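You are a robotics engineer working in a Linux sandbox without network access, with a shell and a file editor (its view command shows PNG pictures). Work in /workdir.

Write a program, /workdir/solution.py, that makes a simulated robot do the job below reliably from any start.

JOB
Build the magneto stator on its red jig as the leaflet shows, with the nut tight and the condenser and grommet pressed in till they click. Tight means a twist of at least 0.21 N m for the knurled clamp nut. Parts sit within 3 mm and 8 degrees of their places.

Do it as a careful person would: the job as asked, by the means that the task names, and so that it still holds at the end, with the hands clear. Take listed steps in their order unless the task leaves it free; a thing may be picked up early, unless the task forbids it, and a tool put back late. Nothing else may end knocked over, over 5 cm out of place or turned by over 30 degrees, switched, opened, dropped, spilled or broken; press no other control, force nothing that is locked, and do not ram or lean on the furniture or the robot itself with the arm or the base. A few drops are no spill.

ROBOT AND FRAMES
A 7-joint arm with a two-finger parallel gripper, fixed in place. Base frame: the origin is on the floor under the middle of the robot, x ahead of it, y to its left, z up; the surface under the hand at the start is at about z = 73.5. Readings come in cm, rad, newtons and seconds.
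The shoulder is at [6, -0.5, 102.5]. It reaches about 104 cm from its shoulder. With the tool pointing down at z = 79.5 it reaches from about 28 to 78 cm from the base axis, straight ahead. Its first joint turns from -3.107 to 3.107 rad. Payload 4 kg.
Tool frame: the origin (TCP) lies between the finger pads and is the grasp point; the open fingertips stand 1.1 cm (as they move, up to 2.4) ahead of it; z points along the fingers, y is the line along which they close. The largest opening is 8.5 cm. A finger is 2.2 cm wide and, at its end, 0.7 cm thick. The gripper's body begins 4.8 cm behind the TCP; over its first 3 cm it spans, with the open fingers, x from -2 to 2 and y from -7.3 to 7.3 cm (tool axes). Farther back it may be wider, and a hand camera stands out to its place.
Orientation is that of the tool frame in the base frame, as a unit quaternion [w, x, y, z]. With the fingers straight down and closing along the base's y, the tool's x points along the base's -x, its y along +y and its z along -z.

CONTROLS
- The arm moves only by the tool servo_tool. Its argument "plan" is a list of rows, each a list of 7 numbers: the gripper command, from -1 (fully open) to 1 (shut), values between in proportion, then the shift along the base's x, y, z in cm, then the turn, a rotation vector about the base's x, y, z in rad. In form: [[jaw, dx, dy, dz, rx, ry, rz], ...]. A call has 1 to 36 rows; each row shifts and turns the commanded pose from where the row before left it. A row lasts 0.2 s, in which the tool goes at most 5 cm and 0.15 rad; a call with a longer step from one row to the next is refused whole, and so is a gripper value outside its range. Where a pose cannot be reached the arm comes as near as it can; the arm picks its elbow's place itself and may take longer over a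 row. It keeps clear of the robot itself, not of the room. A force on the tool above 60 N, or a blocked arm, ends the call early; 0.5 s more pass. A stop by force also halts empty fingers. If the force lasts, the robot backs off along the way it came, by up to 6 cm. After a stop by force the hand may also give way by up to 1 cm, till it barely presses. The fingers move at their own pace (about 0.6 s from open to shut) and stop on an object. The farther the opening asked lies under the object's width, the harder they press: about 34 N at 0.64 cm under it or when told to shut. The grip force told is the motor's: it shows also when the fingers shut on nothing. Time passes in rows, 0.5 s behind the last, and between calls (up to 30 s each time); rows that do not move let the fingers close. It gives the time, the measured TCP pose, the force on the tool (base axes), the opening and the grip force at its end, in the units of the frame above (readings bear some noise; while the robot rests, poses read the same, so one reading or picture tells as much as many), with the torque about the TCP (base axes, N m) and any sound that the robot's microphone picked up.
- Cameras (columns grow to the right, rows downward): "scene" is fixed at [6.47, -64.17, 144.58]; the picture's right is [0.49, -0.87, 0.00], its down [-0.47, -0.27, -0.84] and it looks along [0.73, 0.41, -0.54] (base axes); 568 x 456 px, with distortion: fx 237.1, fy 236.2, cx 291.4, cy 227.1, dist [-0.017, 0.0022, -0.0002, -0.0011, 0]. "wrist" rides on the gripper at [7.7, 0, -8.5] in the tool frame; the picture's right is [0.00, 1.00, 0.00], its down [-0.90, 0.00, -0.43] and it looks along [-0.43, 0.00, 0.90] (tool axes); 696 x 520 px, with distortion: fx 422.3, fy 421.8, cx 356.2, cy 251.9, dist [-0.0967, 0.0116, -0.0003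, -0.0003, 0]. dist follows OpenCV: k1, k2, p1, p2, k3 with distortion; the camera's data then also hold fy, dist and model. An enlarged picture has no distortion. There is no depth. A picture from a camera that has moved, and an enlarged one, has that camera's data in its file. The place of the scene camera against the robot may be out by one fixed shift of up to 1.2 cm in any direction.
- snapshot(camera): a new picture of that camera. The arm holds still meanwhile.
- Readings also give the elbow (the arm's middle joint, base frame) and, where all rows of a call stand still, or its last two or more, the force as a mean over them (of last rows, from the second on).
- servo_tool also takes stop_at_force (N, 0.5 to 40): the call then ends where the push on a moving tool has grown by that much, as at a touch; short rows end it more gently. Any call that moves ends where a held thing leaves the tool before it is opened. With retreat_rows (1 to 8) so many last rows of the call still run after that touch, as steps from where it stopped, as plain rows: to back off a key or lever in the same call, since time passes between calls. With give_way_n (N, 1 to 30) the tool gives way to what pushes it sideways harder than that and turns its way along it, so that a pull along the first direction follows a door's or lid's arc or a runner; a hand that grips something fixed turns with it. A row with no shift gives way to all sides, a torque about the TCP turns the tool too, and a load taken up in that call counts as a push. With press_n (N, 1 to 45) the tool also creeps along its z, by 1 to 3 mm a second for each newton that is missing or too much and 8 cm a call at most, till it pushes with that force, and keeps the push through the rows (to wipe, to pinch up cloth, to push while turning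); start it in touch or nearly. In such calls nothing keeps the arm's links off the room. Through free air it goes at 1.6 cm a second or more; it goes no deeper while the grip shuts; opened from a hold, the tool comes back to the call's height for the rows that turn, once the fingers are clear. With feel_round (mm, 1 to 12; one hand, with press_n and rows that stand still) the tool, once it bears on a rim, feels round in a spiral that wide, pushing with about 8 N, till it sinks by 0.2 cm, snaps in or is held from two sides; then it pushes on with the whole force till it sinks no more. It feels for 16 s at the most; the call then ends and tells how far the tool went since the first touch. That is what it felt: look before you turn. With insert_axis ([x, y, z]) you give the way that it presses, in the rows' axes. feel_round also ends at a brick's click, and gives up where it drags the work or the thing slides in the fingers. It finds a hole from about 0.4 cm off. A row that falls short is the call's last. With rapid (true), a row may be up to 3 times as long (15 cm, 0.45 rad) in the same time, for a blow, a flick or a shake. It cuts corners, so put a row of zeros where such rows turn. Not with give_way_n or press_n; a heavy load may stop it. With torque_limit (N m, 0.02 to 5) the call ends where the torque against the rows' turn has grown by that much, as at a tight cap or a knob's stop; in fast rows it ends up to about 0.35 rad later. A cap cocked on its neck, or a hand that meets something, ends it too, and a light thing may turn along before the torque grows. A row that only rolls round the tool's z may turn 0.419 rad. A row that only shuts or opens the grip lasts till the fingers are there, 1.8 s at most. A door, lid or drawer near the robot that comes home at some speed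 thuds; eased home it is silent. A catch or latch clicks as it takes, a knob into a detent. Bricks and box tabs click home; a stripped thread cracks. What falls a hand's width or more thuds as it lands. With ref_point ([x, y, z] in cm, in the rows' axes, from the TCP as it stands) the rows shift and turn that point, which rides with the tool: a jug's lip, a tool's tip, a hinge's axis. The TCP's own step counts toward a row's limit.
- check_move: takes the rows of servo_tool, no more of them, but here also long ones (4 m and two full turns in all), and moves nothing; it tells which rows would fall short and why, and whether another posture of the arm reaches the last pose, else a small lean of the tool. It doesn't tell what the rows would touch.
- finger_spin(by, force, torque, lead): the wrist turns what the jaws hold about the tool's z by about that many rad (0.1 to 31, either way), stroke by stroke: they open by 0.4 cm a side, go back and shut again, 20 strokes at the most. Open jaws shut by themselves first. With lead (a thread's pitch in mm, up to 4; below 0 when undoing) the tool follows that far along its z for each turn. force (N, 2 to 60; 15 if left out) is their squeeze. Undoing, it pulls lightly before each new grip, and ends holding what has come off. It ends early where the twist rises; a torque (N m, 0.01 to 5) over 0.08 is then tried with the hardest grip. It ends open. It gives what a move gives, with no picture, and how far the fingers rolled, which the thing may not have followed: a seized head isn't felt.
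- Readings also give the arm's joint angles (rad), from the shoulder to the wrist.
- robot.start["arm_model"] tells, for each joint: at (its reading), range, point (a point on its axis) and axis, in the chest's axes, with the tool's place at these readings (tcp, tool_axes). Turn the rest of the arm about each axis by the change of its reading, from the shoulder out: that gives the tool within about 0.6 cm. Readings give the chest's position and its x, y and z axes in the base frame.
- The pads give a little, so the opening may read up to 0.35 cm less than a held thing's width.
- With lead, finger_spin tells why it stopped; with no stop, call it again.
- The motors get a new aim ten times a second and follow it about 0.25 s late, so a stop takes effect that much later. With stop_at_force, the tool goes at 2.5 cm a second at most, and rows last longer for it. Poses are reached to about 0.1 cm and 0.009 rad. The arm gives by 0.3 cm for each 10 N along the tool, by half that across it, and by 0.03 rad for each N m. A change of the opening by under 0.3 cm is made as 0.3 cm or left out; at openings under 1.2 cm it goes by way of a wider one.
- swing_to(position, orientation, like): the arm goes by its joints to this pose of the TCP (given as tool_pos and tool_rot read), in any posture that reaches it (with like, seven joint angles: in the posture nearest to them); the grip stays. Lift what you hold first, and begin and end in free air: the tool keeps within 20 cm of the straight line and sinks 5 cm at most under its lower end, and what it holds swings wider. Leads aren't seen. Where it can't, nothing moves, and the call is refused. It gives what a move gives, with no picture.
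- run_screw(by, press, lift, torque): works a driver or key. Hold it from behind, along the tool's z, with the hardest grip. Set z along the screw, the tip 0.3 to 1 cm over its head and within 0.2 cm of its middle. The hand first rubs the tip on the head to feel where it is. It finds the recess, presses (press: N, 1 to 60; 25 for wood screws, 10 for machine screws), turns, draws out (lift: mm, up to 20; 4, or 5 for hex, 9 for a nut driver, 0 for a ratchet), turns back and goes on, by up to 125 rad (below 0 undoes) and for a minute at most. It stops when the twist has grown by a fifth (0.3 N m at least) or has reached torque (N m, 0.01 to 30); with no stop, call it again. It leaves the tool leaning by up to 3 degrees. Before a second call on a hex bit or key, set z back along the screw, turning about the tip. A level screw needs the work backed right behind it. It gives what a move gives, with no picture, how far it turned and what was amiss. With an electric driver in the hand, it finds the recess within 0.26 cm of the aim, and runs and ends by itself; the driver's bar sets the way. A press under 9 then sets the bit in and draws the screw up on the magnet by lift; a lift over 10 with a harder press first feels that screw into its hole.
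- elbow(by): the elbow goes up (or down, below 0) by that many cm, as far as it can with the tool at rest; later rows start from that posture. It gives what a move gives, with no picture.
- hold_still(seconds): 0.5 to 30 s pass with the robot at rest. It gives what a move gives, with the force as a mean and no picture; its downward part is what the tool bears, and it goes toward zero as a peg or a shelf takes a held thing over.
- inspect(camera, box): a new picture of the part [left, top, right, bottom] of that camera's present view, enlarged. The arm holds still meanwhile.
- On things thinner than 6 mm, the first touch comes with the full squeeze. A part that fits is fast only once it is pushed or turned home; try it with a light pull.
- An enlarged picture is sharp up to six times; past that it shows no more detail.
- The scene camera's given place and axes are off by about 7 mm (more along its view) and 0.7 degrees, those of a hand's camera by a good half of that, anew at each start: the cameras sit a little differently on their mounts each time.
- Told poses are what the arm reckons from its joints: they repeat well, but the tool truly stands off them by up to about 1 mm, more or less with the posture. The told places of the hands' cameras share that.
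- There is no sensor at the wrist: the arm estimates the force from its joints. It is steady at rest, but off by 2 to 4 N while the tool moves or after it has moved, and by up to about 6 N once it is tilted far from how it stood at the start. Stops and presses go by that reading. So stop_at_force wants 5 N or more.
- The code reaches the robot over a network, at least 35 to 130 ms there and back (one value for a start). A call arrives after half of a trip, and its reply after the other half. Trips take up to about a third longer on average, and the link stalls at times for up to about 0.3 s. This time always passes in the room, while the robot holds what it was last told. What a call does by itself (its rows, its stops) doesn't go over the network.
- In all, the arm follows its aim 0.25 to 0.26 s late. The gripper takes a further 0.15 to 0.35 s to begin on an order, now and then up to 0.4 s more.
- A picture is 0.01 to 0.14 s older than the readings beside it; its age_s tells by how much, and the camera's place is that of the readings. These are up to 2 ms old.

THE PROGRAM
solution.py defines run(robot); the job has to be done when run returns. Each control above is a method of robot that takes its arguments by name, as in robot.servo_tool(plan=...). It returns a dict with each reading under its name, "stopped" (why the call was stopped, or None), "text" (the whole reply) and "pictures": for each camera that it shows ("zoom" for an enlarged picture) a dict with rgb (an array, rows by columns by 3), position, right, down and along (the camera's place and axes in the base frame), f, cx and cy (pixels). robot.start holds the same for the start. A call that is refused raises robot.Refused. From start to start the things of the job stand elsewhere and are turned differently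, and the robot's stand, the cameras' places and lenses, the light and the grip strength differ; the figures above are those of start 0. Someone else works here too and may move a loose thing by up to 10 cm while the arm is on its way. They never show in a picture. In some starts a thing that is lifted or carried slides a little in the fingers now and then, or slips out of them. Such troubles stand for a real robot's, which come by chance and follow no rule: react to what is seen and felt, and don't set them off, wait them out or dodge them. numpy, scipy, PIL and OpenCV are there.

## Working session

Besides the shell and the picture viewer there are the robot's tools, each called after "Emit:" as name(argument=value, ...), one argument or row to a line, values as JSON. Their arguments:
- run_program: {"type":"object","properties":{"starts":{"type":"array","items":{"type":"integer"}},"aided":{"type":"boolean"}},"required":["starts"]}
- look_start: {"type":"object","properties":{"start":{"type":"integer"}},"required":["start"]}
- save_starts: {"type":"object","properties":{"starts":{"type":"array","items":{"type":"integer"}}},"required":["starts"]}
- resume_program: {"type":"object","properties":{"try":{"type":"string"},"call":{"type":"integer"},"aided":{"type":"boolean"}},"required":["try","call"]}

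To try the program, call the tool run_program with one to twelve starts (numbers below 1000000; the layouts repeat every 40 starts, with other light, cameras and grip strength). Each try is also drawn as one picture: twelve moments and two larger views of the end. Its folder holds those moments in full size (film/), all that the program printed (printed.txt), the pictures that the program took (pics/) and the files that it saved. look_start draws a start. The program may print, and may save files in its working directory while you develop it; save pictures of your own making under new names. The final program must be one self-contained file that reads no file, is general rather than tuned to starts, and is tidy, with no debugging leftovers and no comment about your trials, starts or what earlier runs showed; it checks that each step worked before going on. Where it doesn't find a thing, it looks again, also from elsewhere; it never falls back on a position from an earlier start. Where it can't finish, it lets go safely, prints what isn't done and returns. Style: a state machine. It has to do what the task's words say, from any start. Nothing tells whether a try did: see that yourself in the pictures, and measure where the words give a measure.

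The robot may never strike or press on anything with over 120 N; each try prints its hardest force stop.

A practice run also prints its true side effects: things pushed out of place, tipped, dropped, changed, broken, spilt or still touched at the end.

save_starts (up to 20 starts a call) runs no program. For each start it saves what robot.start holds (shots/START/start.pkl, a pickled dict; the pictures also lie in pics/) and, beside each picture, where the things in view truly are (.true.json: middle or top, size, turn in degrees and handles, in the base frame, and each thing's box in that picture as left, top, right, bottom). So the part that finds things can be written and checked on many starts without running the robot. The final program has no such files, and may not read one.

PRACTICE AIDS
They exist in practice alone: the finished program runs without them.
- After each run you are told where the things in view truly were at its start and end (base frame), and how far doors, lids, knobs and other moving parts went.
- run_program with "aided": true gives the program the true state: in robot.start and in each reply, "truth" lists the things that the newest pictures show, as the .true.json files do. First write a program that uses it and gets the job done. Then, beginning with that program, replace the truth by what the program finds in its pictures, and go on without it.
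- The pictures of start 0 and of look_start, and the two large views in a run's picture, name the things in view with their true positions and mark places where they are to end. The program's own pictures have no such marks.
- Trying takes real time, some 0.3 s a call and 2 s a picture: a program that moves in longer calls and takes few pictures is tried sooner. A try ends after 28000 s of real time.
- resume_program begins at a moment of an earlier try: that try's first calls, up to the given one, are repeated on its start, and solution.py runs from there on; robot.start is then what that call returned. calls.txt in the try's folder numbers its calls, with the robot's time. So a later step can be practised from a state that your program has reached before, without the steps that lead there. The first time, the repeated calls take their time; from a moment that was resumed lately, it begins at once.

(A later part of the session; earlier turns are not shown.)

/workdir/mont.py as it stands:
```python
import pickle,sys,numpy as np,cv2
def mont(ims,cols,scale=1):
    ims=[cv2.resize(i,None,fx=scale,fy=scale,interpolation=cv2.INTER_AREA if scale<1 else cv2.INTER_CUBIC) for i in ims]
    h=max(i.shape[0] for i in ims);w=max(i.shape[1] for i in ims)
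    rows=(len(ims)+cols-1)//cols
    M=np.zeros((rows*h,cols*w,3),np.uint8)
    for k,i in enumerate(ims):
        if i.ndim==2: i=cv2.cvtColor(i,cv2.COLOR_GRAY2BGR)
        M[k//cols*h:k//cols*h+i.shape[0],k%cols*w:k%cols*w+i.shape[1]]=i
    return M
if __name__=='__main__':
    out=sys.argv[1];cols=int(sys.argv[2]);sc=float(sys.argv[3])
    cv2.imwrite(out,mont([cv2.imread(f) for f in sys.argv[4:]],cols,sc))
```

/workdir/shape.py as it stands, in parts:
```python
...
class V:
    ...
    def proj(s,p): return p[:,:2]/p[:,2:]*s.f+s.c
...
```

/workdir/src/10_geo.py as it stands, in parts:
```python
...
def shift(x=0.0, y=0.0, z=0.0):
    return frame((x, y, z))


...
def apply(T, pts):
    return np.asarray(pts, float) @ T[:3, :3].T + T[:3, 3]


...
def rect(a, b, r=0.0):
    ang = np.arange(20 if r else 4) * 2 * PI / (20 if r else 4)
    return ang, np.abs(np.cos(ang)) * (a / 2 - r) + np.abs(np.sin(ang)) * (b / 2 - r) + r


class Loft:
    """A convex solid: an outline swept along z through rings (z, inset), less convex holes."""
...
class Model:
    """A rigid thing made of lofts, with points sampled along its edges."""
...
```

```bash
cd /workdir && ls && cat src/00_head.py src/10_geo.py
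```

```text
dev.py
m1.pkl
m1.py
m2.py
m3.py
m4.py
mont.py
pics
prog.py
runs
shape.py
shots
solution.py
src
start0
tab.py
v
xlib.py
import numpy as np
import cv2
from scipy.spatial.transform import Rotation

PI = np.pi

# ---------------------------------------------------------------- frames (4 x 4, cm and rad)

EX, EY, EZ = np.eye(3)


def frame(pos=(0, 0, 0), turn=(0, 0, 0)):
    T = np.eye(4)
    T[:3, :3] = cv2.Rodrigues(np.array(turn, float))[0]
    T[:3, 3] = pos
    return T


def shift(x=0.0, y=0.0, z=0.0):
    return frame((x, y, z))


def rot_x(a):
    return frame(turn=(a, 0, 0))


def rot_y(a):
    return frame(turn=(0, a, 0))


def rot_z(a):
    return frame(turn=(0, 0, a))


def inv(T):
    return np.linalg.inv(T)


def apply(T, pts):
    return np.asarray(pts, float) @ T[:3, :3].T + T[:3, 3]


def turn_of(T):
    return Rotation.from_matrix(T[:3, :3]).as_rotvec()


def moved(T, by):
    return frame(by) @ T


def turned(T, turn, about=None):
    """T turned by a rotation vector in outer axes, about a point (its origin if left out)."""
    about = T[:3, 3] if about is None else np.asarray(about)
    return frame(about, turn) @ frame(-about) @ T


def norm(v):
    return np.linalg.norm(v, axis=-1)


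def unit(v):
    return v / np.maximum(norm(v), 1e-12)[..., None]


def wrap(a):
    return (a + PI) % (2 * PI) - PI


def turn_between(a, b):
    """The shortest rotation vector that takes direction a to direction b."""
    axis = np.cross(a, b)
    if norm(axis) < 1e-9:
        axis = np.cross(a, EX if abs(a[0]) < 0.9 else EY)
    return unit(axis) * np.arctan2(norm(np.cross(a, b)), np.dot(a, b))


def gap(A, B):
    """Distance and angle between two frames."""
    return norm(A[:3, 3] - B[:3, 3]), norm(turn_of(inv(A) @ B))


# ---------------------------------------------------------------- solid models

def circle(r, n=None):
    """An outline: the directions of its sides' normals and their distances from the middle."""
    n = n or (64 if r > 3 else 32 if r > 0.5 else 20)
    return np.arange(n) * 2 * PI / n, np.full(n, r * (1 - (PI / n) ** 2 / 6))


def hexagon(flats):
    return (np.arange(6) + 0.5) * PI / 3, np.full(6, flats / 2)


def rect(a, b, r=0.0):
    ang = np.arange(20 if r else 4) * 2 * PI / (20 if r else 4)
    return ang, np.abs(np.cos(ang)) * (a / 2 - r) + np.abs(np.sin(ang)) * (b / 2 - r) + r


class Loft:
    """A convex solid: an outline swept along z through rings (z, inset), less convex holes."""

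    def __init__(self, stuff, outline, rings, at=None, holes=(), edged=True):
        self.stuff, self.holes, self.edged = stuff, holes, edged
        at = np.eye(4) if at is None else at
        rings = np.array([r if isinstance(r, tuple) else (r, 0.0) for r in rings], float)
        ang, dist = outline
        side = np.c_[np.cos(ang), np.sin(ang)]
        pairs = np.stack([np.roll(side, 1, 0), side], 1)
        verts = []
        for z, inset in rings:
            xy = np.linalg.solve(pairs, (np.c_[np.roll(dist, 1), dist] - inset)[..., None])[..., 0]
            verts.append(np.c_[xy, np.full(len(xy), z)])
        bands = [unit(np.c_[side * dz, np.full(len(side), di)]) for dz, di in np.diff(rings, axis=0)]
        self.verts = apply(at, np.array(verts))
        self.bands = np.array(bands) @ at[:3, :3].T
        self.axis = at[:3, 2]
        self.normals = np.vstack([*self.bands, -self.axis, self.axis])
        corners = self.verts.reshape(-1, 3)
        self.offsets = (corners @ self.normals.T).max(0)
        self.middle = (corners.min(0) + corners.max(0)) / 2
        self.radius = norm(corners - self.middle).max()

    def edges(self):
        """Rows of both ends of each edge and the normals of the two faces that meet there."""
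        cap = np.tile(self.axis, (self.verts.shape[1], 1))
        faces = [-cap, *self.bands, cap]
        rows = [np.hstack([v, np.roll(v, -1, 0), faces[k], faces[k + 1]])
                for k, v in enumerate(self.verts)]
        rows += [np.hstack([self.verts[k], self.verts[k + 1], np.roll(b, 1, 0), b])
                 for k, b in enumerate(self.bands)]
        return np.vstack(rows)

    def span(self, eye, rays, grow=0.0):
        """Where each ray from the eye enters and leaves the convex hull."""
        speed = rays @ self.normals.T
        speed[np.abs(speed) < 1e-9] = 1e-9
        t = (self.offsets + grow - self.normals @ eye) / speed
        return np.where(speed < 0, t, -1e9).max(1), np.where(speed > 0, t, 1e9).min(1)

    def hit(self, eye, rays, shrink=0.0):
        """How far along each unit ray the solid is met (inf: it is missed)."""
        out = np.full(len(rays), np.inf)
        to = self.middle - eye
        near = np.flatnonzero(to @ to - (rays @ to) ** 2 < self.radius ** 2)
        if len(near):
            first, last = self.span(eye, rays[near], -shrink)
            for hole in self.holes:
                begin, end = hole.span(eye, rays[near], shrink + 1e-4)
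                first = np.where((begin <= first) & (first < end), end, first)
            out[near] = np.where((first < last) & (first > 0), first, np.inf)
        return out

    def distance(self, pts):
        """A lower bound of each point's distance from the convex hull, below 0 inside it."""
        return (pts @ self.normals.T - self.offsets).max(-1)


class Model:
    """A rigid thing made of lofts, with points sampled along its edges."""

    def __init__(self, lofts, pitch=0.1, marks=()):
        self.lofts = lofts
        self.corners = np.vstack([s.verts.reshape(-1, 3) for s in lofts])
        self.middle = (self.corners.min(0) + self.corners.max(0)) / 2
        self.radius = norm(self.corners - self.middle).max()
        rows = [s.edges() for s in lofts if s.edged]
        rows += [h.edges() for s in lofts for h in s.holes if h.edged]
        for outline, at in marks:
            flat = Loft(None, outline, [-1, 0], at).edges()
            rows.append(flat[len(outline[0]):2 * len(outline[0])])
        a, b, left, right = np.split(np.vstack(rows), 4, axis=1)
        count = np.ceil(norm(b - a) / pitch - 0.013).astype(int)
        k = np.repeat(np.arange(len(a)), count)
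        part = (np.concatenate([np.arange(n) for n in count]) + 0.5) / count[k]
        self.pts = a[k] + (b - a)[k] * part[:, None]
        self.along = unit(b - a)[k]
        self.length = norm(b - a)[k] / count[k]
        self.left, self.right = left[k], right[k]
        self.sharp = (self.left * self.right).sum(1) < np.cos(np.radians(28))

    def cast(self, eye, rays, shrink=0.0):
        """Depth of each ray's first hit, and the number of the loft that it meets."""
        depth = np.array([s.hit(eye, rays, shrink) for s in self.lofts])
        return depth.min(0), depth.argmin(0)

    def hides(self, eye, pts, margin=0.0):
        """Which points lie behind this thing, as seen from the eye."""
        to = pts - eye
        return self.cast(eye, unit(to), 0.004 - margin)[0] < norm(to) - 0.02

    def seen_edges(self, eye):
        """Numbers of the edge points that show: creases and the silhouette."""
        to = eye - self.pts
        rim = ((to * self.left).sum(1) > 0) != ((to * self.right).sum(1) > 0)
        idx = np.flatnonzero(self.sharp | rim)
        return idx[~self.hides(eye, self.pts[idx])]
```

```bash
cd /workdir && cat dev.py shape.py m1.py m2.py xlib.py
```

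```text
import glob,json,os,sys,pickle
_g=globals()
for _f in sorted(glob.glob('/workdir/src/*.py')):
    exec(compile(open(_f).read(),_f,'exec'),_g)
from mont import mont
def loadpic(f):
    d=json.load(open(f[:-4]+'.json')); d['rgb']=cv2.imread(f)[...,::-1].copy(); return d
# development: fit shape parameters + hand-eye
from dev import *
class V:
    def __init__(s,f):
        d=loadpic(f); s.rgb=d['rgb']; s.f,s.c=d['f'],np.array([d['cx'],d['cy']])
        T=np.eye(4); T[:3,:3]=Rotation.from_matrix(np.array([d['right'],d['down'],d['along']]).T).as_matrix(); T[:3,3]=d['position']; s.T=T
        s.img=cv2.GaussianBlur(np.log(s.rgb.astype(np.float32)+20),(0,0),1.0)
    def proj(s,p): return p[:,:2]/p[:,2:]*s.f+s.c
def search(img,uv,n,R):
    ts=np.arange(-R-1,R+1.01,0.5); tg=np.c_[-n[:,1],n[:,0]]
    pr=0
    for o in (-1.5,0,1.5):
        m=(uv[:,None]+n[:,None]*ts[None,:,None]+tg[:,None]*o).astype(np.float32)
        pr=pr+cv2.remap(img,m[...,0],m[...,1],cv2.INTER_LINEAR,borderMode=cv2.BORDER_REPLICATE)/3
    g=norm(pr[:,2:]-pr[:,:-2]); ts=ts[1:-1]
    pk=(g[:,1:-1]>g[:,:-2])&(g[:,1:-1]>=g[:,2:])
    sub=0.25*(g[:,:-2]-g[:,2:])/np.minimum(g[:,:-2]-2*g[:,1:-1]+g[:,2:],-1e-9)
    t=ts[1:-1]+np.clip(sub,-.5,.5); s=np.clip(g[:,1:-1]-0.015,0,None); s=s/(s+0.05)*pk*np.exp(-0.5*(t/(R/2))**2)
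    k=s.argmax(1); i=np.arange(len(k)); return t[i,k],s[i,k]
def solve(items,P,free,he,ranges=(20,12,8,6,4,3,3,2,2),freehe=True,pv=(0.05,0.002),psig=0.3):
    # items: list of dict(make=fn(P)->Model,T=pose,views=[V],dv=[6-vectors])
    for it in items: it.setdefault('dv',[np.zeros(6) for v in it['views']])
    P0=dict(P)
    for R in ranges:
        n=6+len(free)+sum(6+6*len(it['views']) for it in items); H=np.zeros((n,n)); b=np.zeros(n); o=6+len(free); stat=[]
        H[:6,:6]+=np.diag([1/.4**2]*3+[1/.01**2]*3)*(1 if freehe else 1e9)
        for j,k in enumerate(free): H[6+j,6+j]+=1/psig**2; b[6+j]+=(P0[k]-P[k])/psig**2
        for it in items:
            M=it['make'](P); dM={}
            for j,k in enumerate(free):
                for e in (1e-5,-1e-5):
                    M2=it['make']({**P,k:P[k]+e})
                    if len(M2.pts)==len(M.pts):
                        if np.abs(M2.pts-M.pts).max()>0: dM[j]=(M2.pts-M.pts)/e
                        break
            po=o; o+=6; H[po:po+6,po:po+6]+=np.diag([1]*3+[it.get('rp',10)]*3)
            for v,dv in zip(it['views'],it['dv']):
                def uvof(pts,he_=he,T=it['T'],dv_=dv): return v.proj(apply(inv(v.T@he_@frame(dv_[:3],dv_[3:]))@T,pts))
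                A=inv(v.T@he@frame(dv[:3],dv[3:]))@it['T']; idx=M.seen_edges(inv(A)[:3,3]); p=M.pts[idx]; uv=uvof(p)
                ok=(uv>5).all(1)&(uv<np.array(v.rgb.shape[1::-1])-5).all(1); idx,p,uv=idx[ok],p[ok],uv[ok]
                t=uvof(p+M.along[idx]*.01)-uv; fs=norm(t)/.01; t=unit(t); nn=np.c_[-t[:,1],t[:,0]]
                r,s=search(v.img,uv,nn,R); w=s*np.minimum(M.length[idx]*fs/8,1)/max(R/2,1)**2
                J=np.zeros((len(p),n)); e=1e-5
                for k in range(6):
                    d=np.zeros(6); d[k]=e; D=frame(d[:3],d[3:])
                    J[:,k]=((uvof(p,he_=he@D)-uv)*nn).sum(1)/e
                    J[:,po+k]=((uvof(p,T=it['T']@D)-uv)*nn).sum(1)/e
                    J[:,o+k]=((uvof(p,dv_=dv+d)-uv)*nn).sum(1)/e
                if R<=12:
                  for j,d in dM.items(): J[:,6+j]=((uvof(p+d[idx]*e)-uv)*nn).sum(1)/e
                H+=J.T@(J*w[:,None]); b+=J.T@(w*r)
                pw=np.array([1/pv[0]**2]*3+[1/pv[1]**2]*3); H[o:o+6,o:o+6]+=np.diag(pw); b[o:o+6]-=pw*dv
                o+=6; stat.append(np.average(s>0.15,weights=M.length[idx])); v.last=(uv,s)
        x=np.linalg.solve(H,b); he=he@frame(x[:3],x[3:6]); o=6+len(free)
        for j,k in enumerate(free): P[k]+=x[6+j]
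        for it in items:
            it['T']=it['T']@frame(x[o:o+3],x[o+3:o+6]); o+=6
            for dv in it['dv']: dv+=x[o:o+6]; o+=6
    sd=np.sqrt(np.diag(np.linalg.inv(H)))
    print('support',np.round(stat,2)); print('he',he[:3,3].round(3),turn_of(he).round(4))
    print({k:(round(float(P[k]),3),round(float(sd[6+j]),3)) for j,k in enumerate(free)})
    for it in items: print(it['T'][:3,3].round(3),np.degrees(turn_of(it['T'])).round(2), 'dv',np.round([d[:3] for d in it['dv']],2).tolist())
    return he
def show(items,out,cols=2,sc=1):
    ims=[]
    for it in items:
        for v in it['views']:
            im=v.rgb[...,::-1].copy()
            for (u,w),s in zip(*v.last): cv2.circle(im,(int(u*8),int(w*8)),8,(0,255,0) if s>.15 else (0,0,255),-1,cv2.LINE_AA,3)
            ims.append(im)
    cv2.imwrite(out,mont(ims,cols,sc))
F6=sorted(glob.glob('runs/006_start0/pics/*zoom.png')); F7=sorted(glob.glob('runs/007_start0/pics/*zoom.png'))
def back(v,uv,z,he=np.eye(4)):
    T=v.T@he; d=T[:3,:3]@np.r_[(np.array(uv)-v.c)/v.f,1]; return T[:3,3]+d*(z-T[2,3])/d[2]
def tri(vs,uvs,he=np.eye(4)):
    A=np.zeros((3,3));b=np.zeros(3)
    for v,uv in zip(vs,uvs):
        T=v.T@he; d=unit(T[:3,:3]@np.r_[(np.array(uv)-v.c)/v.f,1]); Q=np.eye(3)-np.outer(d,d); A+=Q;b+=Q@T[:3,3]
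    return np.linalg.solve(A,b)
from shape import *
def jig(P):
    z0=-P['zd']; zb=P['zb']-P['zd']
    return Model([Loft('red',rect(P['ja'],P['jb'],P['jr']),[z0,zb]),
      Loft('grey',circle(P['dr']),[zb,0]),
      Loft('grey',hexagon(P['hex']),[0,P['h1'],(P['h2'],P['hi'])]),
      Loft('steel',circle(P['sr'],20),[P['h2'],P['s1'],(8.2-P['zd'],P['si'])]),
      Loft('brass',circle(P['wr']),[0,P['w1'],(P['w2'],P['wi'])],shift(-P['wx']))],0.13,
      marks=[((np.radians([0,120,240]),np.full(3,P['tr'])),shift(-P['tx'],0,zb))])
def plate(P):
    t=P['t']; hx=Loft(None,hexagon(P['phex']),[0,1.2]); 
    g=shift(P['gx'],P['gy']); c=shift(P['cx'],P['cy'])
    L=[Loft('alu',circle(7.2),[0,t],holes=[Loft(None,hexagon(P['phex']),[0,t],edged=False),Loft(None,circle(P['hr']),[0,t],shift(-P['wx'])),Loft(None,circle(P['gi'],32),[0,t],g,edged=False)]),
       Loft('alu',circle(P['br']),[t,1.2],holes=[hx]),
       Loft('alu',circle(P['go']),[t,P['gh']],g,holes=[Loft(None,circle(P['gi'],32),[0,P['gh']],g)]),
       Loft('alu',circle(P['co']),[t,P['ch']],c,holes=[Loft(None,circle(P['ci']),[t,P['ch']],c)])]
    for x,y in ((P['ax'],P['ay']+P['ad']),(P['ax'],P['ay']-P['ad']),(P['bx'],P['by']+P['bd']),(P['bx'],P['by']-P['bd'])):
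        L.append(Loft('alu',circle(P['pr']),[t,P['p1'],(P['p2'],P['pi'])],shift(x,y)))
    return Model(L,0.13,marks=[(circle(P['mr'],20),shift(0,s*P['my'],t)) for s in (1,-1)])
def core(P):
    t=P['ct']
    L=[Loft('iron',hexagon(P['cb']),[0,t],holes=[Loft(None,hexagon(P['chex']),[0,t],edged=False)]),Loft('iron',circle(P['cr']),[t,2.0],holes=[Loft(None,hexagon(P['chex']),[0,2.0])])]
    for k in range(6):
        A=rot_z(PI/6+k*PI/3)
        L.append(Loft('iron',rect(t,P['pw']),[P['cb']/2,P['pl1'],(5.5,P['pli'])],A@shift(z=t/2)@rot_y(PI/2),holes=[Loft(None,circle(P['phr']),[0,t],A@shift(P['phx']))]))
    return Model(L,0.13)
if __name__=='__main__':
    P=dict(zd=3.0,zb=2.0,ja=11.5,jb=11.5,jr=1.2,dr=3.6,hex=1.8,h1=2.2,h2=3.0,hi=0.35,sr=0.4,s1=5.1,si=0.08,wr=0.25,w1=0.45,w2=0.6,wi=0.08,wx=2.8,tr=0.38,tx=4.7)
    P.update(t=0.4,phex=1.9,gx=-2.95,gy=5.15,cx=2.95,cy=-5.2,hr=0.35,gi=0.5,br=1.7,go=0.85,gh=0.7,co=1.0,ch=1.0,ci=0.8,ax=-6,ay=0.3,ad=0.6,bx=6,by=0,bd=0.9,pr=0.18,p1=1.0,p2=1.15,pi=0.07,mr=0.48,my=6.37)
    P.update(ct=1.0,cb=4.8,chex=1.9,cr=1.6,pw=1.3,pl1=5.3,pli=0.15,phr=0.24,phx=4.9)
    he=np.eye(4); v=V(F6[0]); he[:3,3]=v.T[:3,:3].T@[0,0,-0.65]
    items=[dict(make=jig,T=frame((63,2,77.5)),views=[V(f) for f in F6[:4]],rp=1e6),dict(make=plate,T=frame((70,25.5,74.5)),views=[V(f) for f in F6[4:8]]),dict(make=core,T=frame((55.1,19.9,74.5),(0,0,np.radians(-5))),views=[V(f) for f in F6[8:12]])]
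    items[0]['rp']=10
    he=solve(items,P,[],he,ranges=(20,14,10))
    he=solve(items,P,list(P),he,ranges=(12,12,10,8,6,4,3,3))
    show(items[:1],'v/a.png');show(items[1:],'v/b.png',3,0.95)
    pickle.dump((P,he,[(i['T'],i['dv']) for i in items]),open('m1.pkl','wb'))
from m1 import *
P1,he,_=pickle.load(open('m1.pkl','rb'))
AX=rot_y(PI/2)
def coil(P):
    h=P['L']/2; bore=Loft(None,rect(P['bh'],P['bw']),[-h,h],AX); b0=Loft(None,rect(P['bh'],P['bw']),[-h,h],AX,edged=False)
    f=rect(P['H'],P['W'],P['r'])
    return Model([Loft('black',f,[-h,-h+P['ft']],AX,[bore]),Loft('black',f,[h-P['ft'],h],AX,[b0]),Loft('w',rect(P['wh'],P['ww'],P['wr']),[-h+P['ft'],h-P['ft']],AX,[b0])],0.05)
def peg(P): return Model([Loft('white',circle(P['sr']),[(0,P['si']),P['s0'],P['hz']]),Loft('white',circle(P['hr']),[P['hz'],P['h1'],(2.2,P['hi'])])],0.05)
def washer(P): return Model([Loft('steel',circle(1.4),[0,P['w1'],(0.4,P['wi'])],holes=[Loft(None,circle(P['whr']),[0,P['w2']])])],0.05,marks=[(circle(P['whr2']),shift(z=0.4))])
def nut(P): return Model([Loft('brass',circle(P['nr']),[(-0.7,P['ni']),-0.6,0.6,(0.7,P['ni'])],holes=[Loft(None,circle(P['nh']),[-.7,.7])])],0.05)
def term(P): return Model([Loft('y',rect(P['ta'],P['tb'],P['tr']),[0,P['th']],holes=[Loft(None,circle(P['thr']),[0,P['th']],shift(0,s*P['td'])) for s in (1,-1)]),Loft('brass',rect(P['tx'],P['ty']),[P['th'],P['tt']])],0.05)
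def pick(P): return Model([Loft('y',rect(P['pa'],P['pb'],P['pr']),[0,P['ph']],holes=[Loft(None,circle(P['phr']),[0,P['ph']],shift(0,s*P['pd'])) for s in (1,-1)]),Loft('steel',circle(P['pm']),[P['ph'],P['pt']])],0.05)
def cond(P): return Model([Loft('steel',circle(P['cr']),[(0,P['ci0']),P['c0'],P['c1'],(P['c2'],P['ci1'])]),Loft('red',circle(P['rr']),[P['c2'],P['c3']]),Loft('brass',circle(P['pp']),[P['c3'],P['c4']])],0.05)
def grom(P): return Model([Loft('b',circle(P['gs']),[(0,P['gi0']),P['g0'],P['g1']]),Loft('b',circle(P['gr']),[(P['g1'],P['gi1']),P['g2'],P['g3'],(P['g4'],P['gi2'])])],0.05)
def rz(d): return rot_z(np.radians(d))
O=np.array([-0.09,-0.11,0])
def run(name,make,P,T,views,**kw):
    it=[dict(make=make,T=moved(T,O),views=views)]
    print('==',name)
    solve(it,P,[],he,ranges=(40,30,20,14),freehe=False,pv=(0.01,0.0005))
    solve(it,P,kw.pop('free',list(P)),he,ranges=(12,12,10,8,6,4,3,3),freehe=False,pv=(0.015,0.0005),psig=0.1)
    return it
if __name__=='__main__':
  I=[]
  vs=lambda k:[V(f) for f in F6[4*k:4*k+4]]
  I+=run('washer',washer,dict(w1=0.37,wi=0.03,whr=0.45,w2=0.35,whr2=0.5),shift(56.5,29.5,75.3),vs(3))
  I+=run('green',coil,dict(L=1.5,H=2.2,W=2.8,r=0.3,ft=0.1,bh=1.1,bw=1.5,wh=2.0,ww=2.6,wr=0.4),shift(60.3,-11.6,75.6)@rz(-90),vs(5))
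  I+=run('term',term,dict(ta=1.3,tb=2.4,tr=0.2,th=1.2,thr=0.23,td=0.6,tx=0.8,ty=0.1,tt=1.9),shift(62.1,-21.3,74.5)@rz(-28+90),vs(6))
  I+=run('peg',peg,dict(sr=0.2,si=0.02,s0=0.1,hz=1.3,hr=0.6,h1=2.13,hi=0.07),shift(57.1,-14.6,74.5),vs(7))
  show(I,'v/a.png',4,0.7); I=[]
  I+=run('pick',pick,dict(pa=1.3,pb=2.8,pr=0.3,ph=1.4,phr=0.23,pd=0.9,pm=0.3,pt=1.5),shift(73.2,-11.1,74.5)@rz(-65+90),vs(8))
  v=vs(9); a=tri(v,(np.array([(308,818),(612,847),(1116,1008),(1776,1004)])-[(0,724),(487,724),(974,724),(1461,724)])/.7,he); print(a)
  c=np.array([73.2,-3.1,75.25]); d=a-O-c; d[2]=0; d=unit(d)
  I+=run('cond',cond,dict(cr=0.75,ci0=0.08,c0=0.1,c1=2.4,c2=2.5,ci1=0.1,rr=0.62,c3=2.58,pp=0.13,c4=3.0),frame(c-d*1.5,turn_between(EZ,d)),v)
  I+=run('cu',coil,dict(L=1.5,H=2.2,W=2.8,r=0.3,ft=0.1,bh=1.1,bw=1.5,wh=2.0,ww=2.6,wr=0.4),shift(52.7,-32.8,74.9)@rz(86)@rot_x(PI/2),vs(10))
  v=[V(f) for f in F7[13:15]]; a=tri(v,(np.array([(352,284),(842,163)])-[(0,0),(487,0)])/.7,he); print(a)
  I+=run('grom',grom,dict(gs=0.5,gi0=0.12,g0=0.2,g1=0.7,gr=0.85,gi1=0.1,g2=0.8,g3=1.4,g4=1.5,gi2=0.1),frame(np.r_[a[:2],75.0]-O,(PI,0,0)),v)
  show(I,'v/b.png',4,0.7)
import numpy as np, cv2, json, pickle
from scipy.spatial.transform import Rotation as Rot
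DOWN=Rot.from_quat([0,1,0,0]).as_matrix()
def Rz(a): return Rot.from_euler('z',a).as_matrix()
def Ry(a): return Rot.from_euler('y',a).as_matrix()
def Rx(a): return Rot.from_euler('x',a).as_matrix()
CP=np.array([7.75,0,-8.5]); CA=np.array([-0.4302,0,0.9027]); CD=np.array([-0.9027,0,-0.4302]);CR=np.array([0,1.,0])
class X:
    def __init__(s,robot):
        s.r=robot; st=robot.start; s.p=np.array(st['tool_pos']); s.yaw=0.; s.tilt=0.; s.jaw=-1; s.last=st
        q=st['tool_rot']; s.R=Rot.from_quat([q[1],q[2],q[3],q[0]]).as_matrix()
    def ori(s,yaw,tilt): return Rz(yaw)@Ry(tilt)@DOWN
    def go(s,p,yaw=None,tilt=None,jaw=None,step=4.5,**kw):
        p=np.array(p,float); yaw=s.yaw if yaw is None else yaw; tilt=s.tilt if tilt is None else tilt
        if jaw is not None: s.jaw=jaw
        n=int(max(np.linalg.norm(p-s.p)/step,np.hypot(yaw-s.yaw,tilt-s.tilt)/0.13))+1
        rows=[];R=s.R
        for i in range(1,n+1):
            Rn=s.ori(s.yaw+(yaw-s.yaw)*i/n,s.tilt+(tilt-s.tilt)*i/n)
            rows.append([float(v) for v in [s.jaw,*((p-s.p)/n),*Rot.from_matrix(Rn@R.T).as_rotvec()]]);R=Rn
        for k in range(0,n,36): r=s.r.servo_tool(plan=rows[k:k+36],**kw)
        s.p,s.yaw,s.tilt,s.R=p,yaw,tilt,R; s.last=r
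        print('go',np.round(p,2),round(yaw,2),round(tilt,2),'->',r['tool_pos'],r['joint angles'],r['contact_force'],r['grip_width'],r['stopped'])
        return r
    def view(s,t,yaw,tilt=0,d=14,half=2.5,safe=None):
        R=s.ori(yaw,tilt); p=np.array(t)-R@(CP+CA*d)
        if safe:
            s.go([*s.p[:2],max(safe,s.p[2])]); s.go([*p[:2],max(safe,p[2])],yaw,tilt)
        s.go(p,yaw,tilt)
        h=422*half/d
        return s.r.inspect(camera='wrist',box=[int(356-h*1.34),int(252-h),int(356+h*1.34),int(252+h)])
```

View /workdir/start0/pics/000_scene.png

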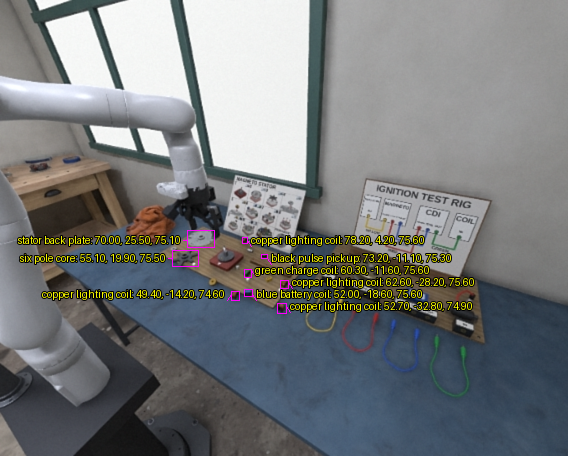

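View /workdir/start0/pics/000_wrist.png

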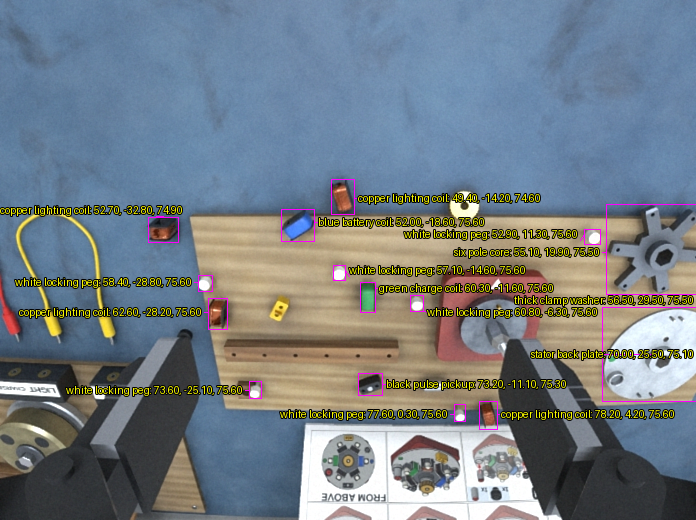

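```bash
cd /workdir && cat m3.py m4.py | head -80; ls runs/007_start0/pics | head -80; python3 - <<'E'
from shape import *
ims=[cv2.imread(f) for f in F7[5:13]]
cv2.imwrite('v/a.png',mont(ims,3,0.8))
E
```

```text
from m2 import *
Ms=[]
for s in range(40):
    d=pickle.load(open(f'shots/{s}/start.pkl','rb')); p=d['pictures']['wrist']; q=d['tool_rot']
    T=np.eye(4);T[:3,:3]=Rotation.from_quat([*q[1:],q[0]]).as_matrix();T[:3,3]=d['tool_pos']
    C=np.eye(4);C[:3,:3]=Rotation.from_matrix(np.array([p['right'],p['down'],p['along']]).T).as_matrix();C[:3,3]=p['position']
    Ms.append(inv(T)@C)
Ms=np.array(Ms); print(Ms.mean(0).round(4)); print(Ms.std(0).round(4))
import collections
for s in range(40):
    th={}
    for c in ('scene','wrist'):
        for t in json.load(open(f'shots/{s}/pics/000_{c}.true.json'))['things']: th[(t['name'],tuple(t['centre']))]=t
    g=lambda n:[t for t in th.values() if t['name']==n][0]
    pl=g('stator back plate'); w=g('thick clamp washer')
    sm=np.array([t['centre'] for t in th.values() if 'plate' not in t['name']]); rel=sm-pl['centre']+[7,23.5,0]
    print(s,pl['centre'],pl['yaw'],(np.array(w['centre'])-pl['centre']).round(1),'rel x',rel[:,0].min().round(1),rel[:,0].max().round(1),'y',rel[:,1].min().round(1),rel[:,1].max().round(1),'rmax',np.hypot(sm[:,0]-6,sm[:,1]).max().round(1), 'rmin',np.hypot(sm[:,0]-6,sm[:,1]).min().round(1))
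im=cv2.imread(F7[7]); 
g=lambda im:(255*(im/255.)**0.55).astype(np.uint8)
cv2.imwrite('v/a.png',mont([g(cv2.imread(F7[k])) for k in (5,7,9,12)],2,1.3))
from m2 import *
np.set_printoptions(suppress=True)
MOUNT=np.eye(4); MOUNT[:3,:3]=Rotation.from_matrix(np.array([[0,-.9027,-.4303],[1,0,0],[0,-.4303,.9027]])).as_matrix(); MOUNT[:3,3]=[7.69+.083*0,0,-8.48]
d=pickle.load(open('shots/0/start.pkl','rb')); 
# told mount of start 0: from 44 views
import re
L=[l for l in open('runs/006_start0/printed.txt') if l.startswith('go')]
calls=[l.split() for l in open('runs/006_start0/calls.txt')]
k=-1;j=0;o=[];yw=[]
for c in calls:
    if c[3]=='servo_tool': k+=1
    if c[3]=='inspect':
        dd=json.load(open(F6[j][:-4]+'.json')); j+=1
        R=np.array([dd['right'],dd['down'],dd['along']]).T@MOUNT[:3,:3].T
        m=re.match(r'go \[(.*?)\] (\S+) \S+ -> (\[.*?\])',L[k]); tp=np.array(eval(m[3]))
        o.append(np.r_[R.T@(dd['position']-tp),dd['position']-tp-R@MOUNT[:3,3]])
o=np.array(o); print(o[:8].round(2),o.mean(0),o.std(0))
000_scene.json
000_scene.png
000_wrist.json
000_wrist.png
002_zoom.json
002_zoom.png
005_zoom.json
005_zoom.png
008_zoom.json
008_zoom.png
011_zoom.json
011_zoom.png
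013_zoom.json
013_zoom.png
018_zoom.json
018_zoom.png
021_zoom.json
021_zoom.png
025_zoom.json
025_zoom.png
028_zoom.json
028_zoom.png
032_zoom.json
032_zoom.png
035_zoom.json
035_zoom.png
039_zoom.json
039_zoom.png
042_zoom.json
042_zoom.png
050_zoom.json
050_zoom.png
053_zoom.json
053_zoom.png
058_zoom.json
058_zoom.png
060_zoom.json
060_zoom.png
062_zoom.json
062_zoom.png
068_zoom.json
068_zoom.png
073_zoom.json
073_zoom.png
078_zoom.json
078_zoom.png
083_zoom.json
083_zoom.png
087_zoom.json
087_zoom.png
092_zoom.json
092_zoom.png
```

View /workdir/v/a.png

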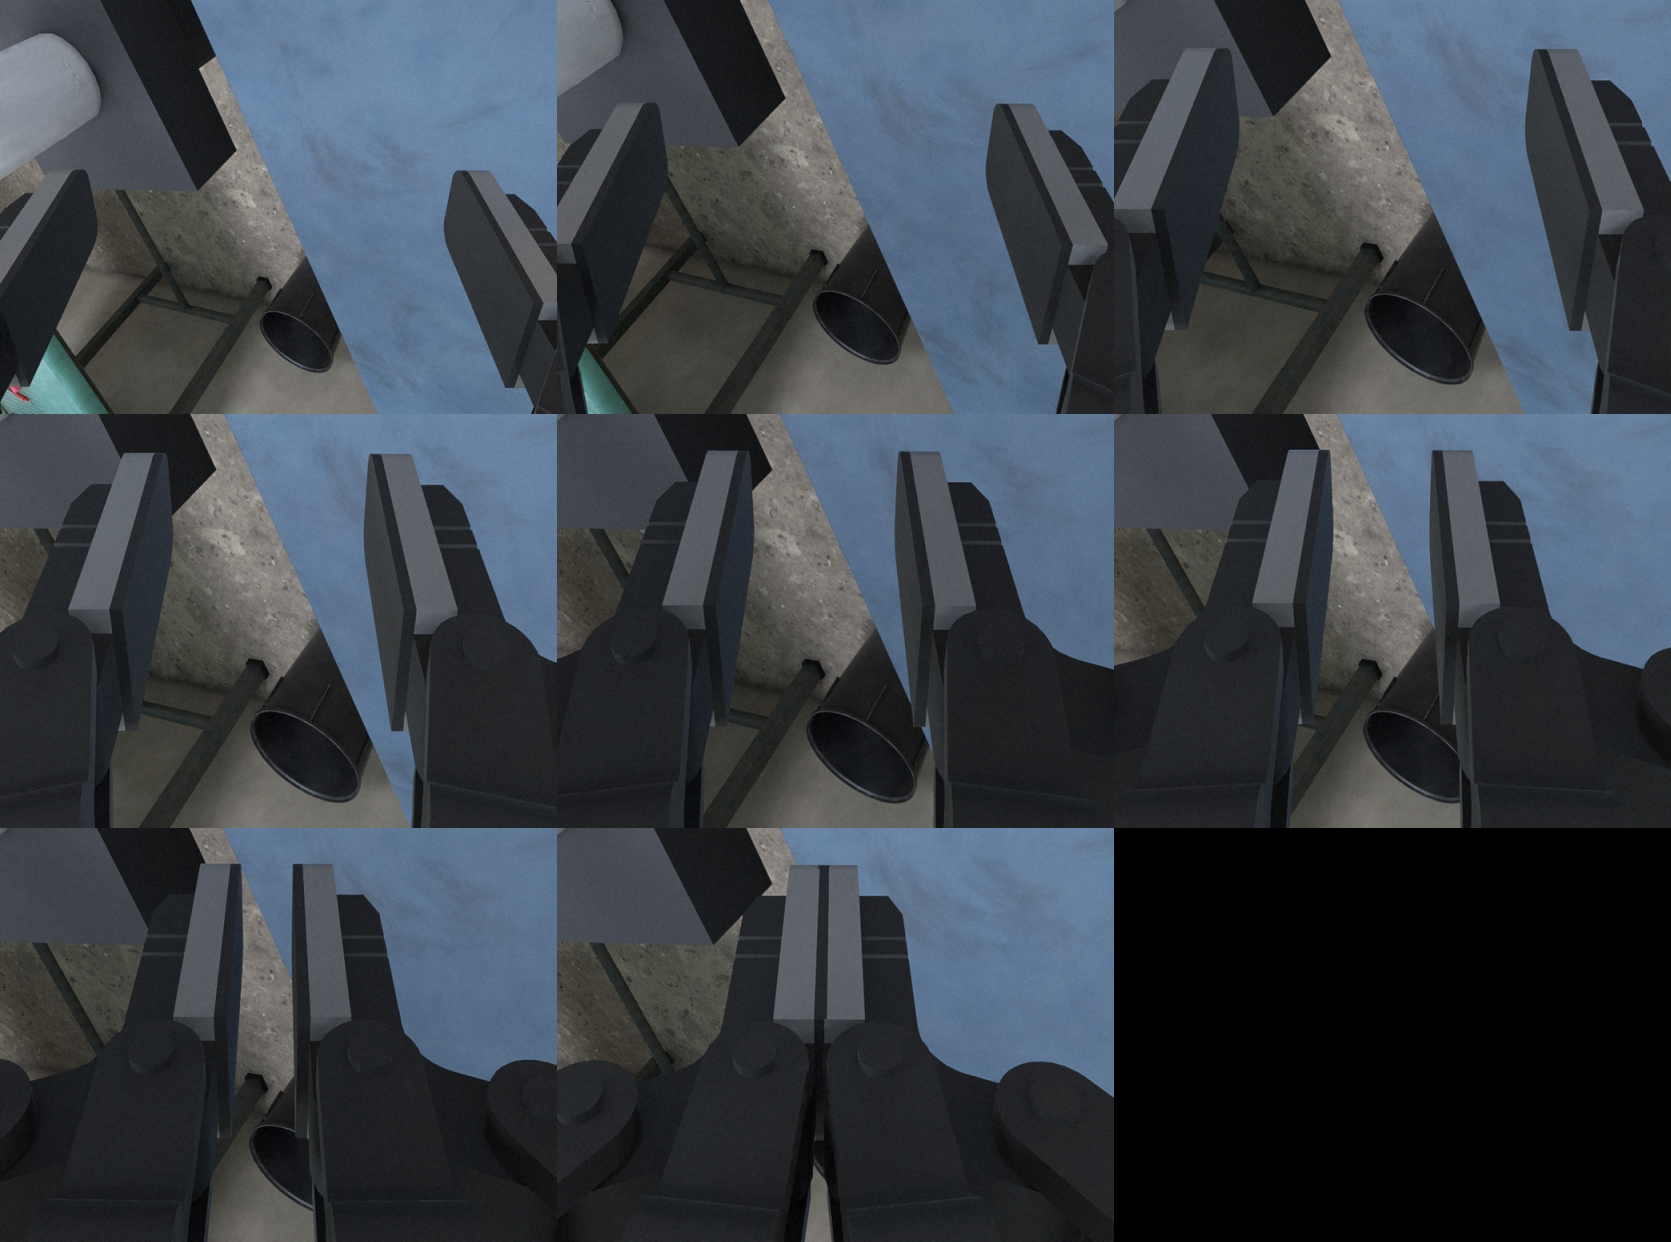

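```bash
cd /workdir && cat > m5.py <<'E'
from m2 import *
np.set_printoptions(suppress=True,precision=3)
MOUNT=np.eye(4); MOUNT[:3,:3]=Rotation.from_matrix(np.array([[0,-.9027,-.4303],[1,0,0],[0,-.4303,.9027]])).as_matrix(); MOUNT[:3,3]=[7.69,0,-8.48]
W=[8.52,6.83,5.12,3.43,2.52,1.72,0.88,0.0]
def pad(P,w,i):
    L=[]
    for s in (1,-1):
        tip=P[f'z{i}']; y=w/2+P[f'w{i}']
        rings=[tip-P['len'],tip-P['r'],(tip-P['r']*.55,P['ri']*.12),(tip-P['r']*.22,P['ri']*.45),(tip,P['ri'])]
        for a,b in ((0,P['t1']),(P['t1'],P['t2'])):
            lo=Loft('p',rect(P['wd'],b-a),[tip-P['len'],tip-P['r']],shift(0,s*(y+(a+b)/2)))
            L.append(lo)
    return Model(L,0.06)
if __name__=='__main__':
    C=MOUNT@he; print(C)
    # back-project hand-picked points on the plane x=1.1
    g=lambda im:(255*(im/255.)**0.55).astype(np.uint8)
    ims=[]
    for k in (2,4):
        v=V(F7[5+k]); im=g(v.rgb[...,::-1].copy()); im=cv2.resize(im,None,fx=2,fy=2,interpolation=cv2.INTER_CUBIC)
        w=W[k]; tip=1.1-4.30+np.sqrt(5.715**2-(3.76-(8.52-w)/2)**2); print(w,tip)
        for s in (1,-1):
          for y in (0,0.13,0.7):
            p=np.array([[1.1,s*(w/2+y),tip-3.75],[1.1,s*(w/2+y),tip],[-1.1,s*(w/2+y),tip],[-1.1,s*(w/2+y),tip-3.75]])
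            uv=v.proj(apply(inv(C),p))*2+.5
            cv2.polylines(im,[np.round(uv*8).astype(np.int32)],True,(0,255,0),1,cv2.LINE_AA,3)
        ims.append(im[:900])
    cv2.imwrite('v/a.png',mont(ims,1,1))
E
python3 m5.py
```

```text
[[ 0.001 -0.903 -0.429  7.726]
 [ 1.     0.002 -0.     0.189]
 [ 0.001 -0.429  0.903 -7.906]
 [ 0.     0.     0.     1.   ]]
5.12 2.130818417466497
2.52 2.4642409023628233
```

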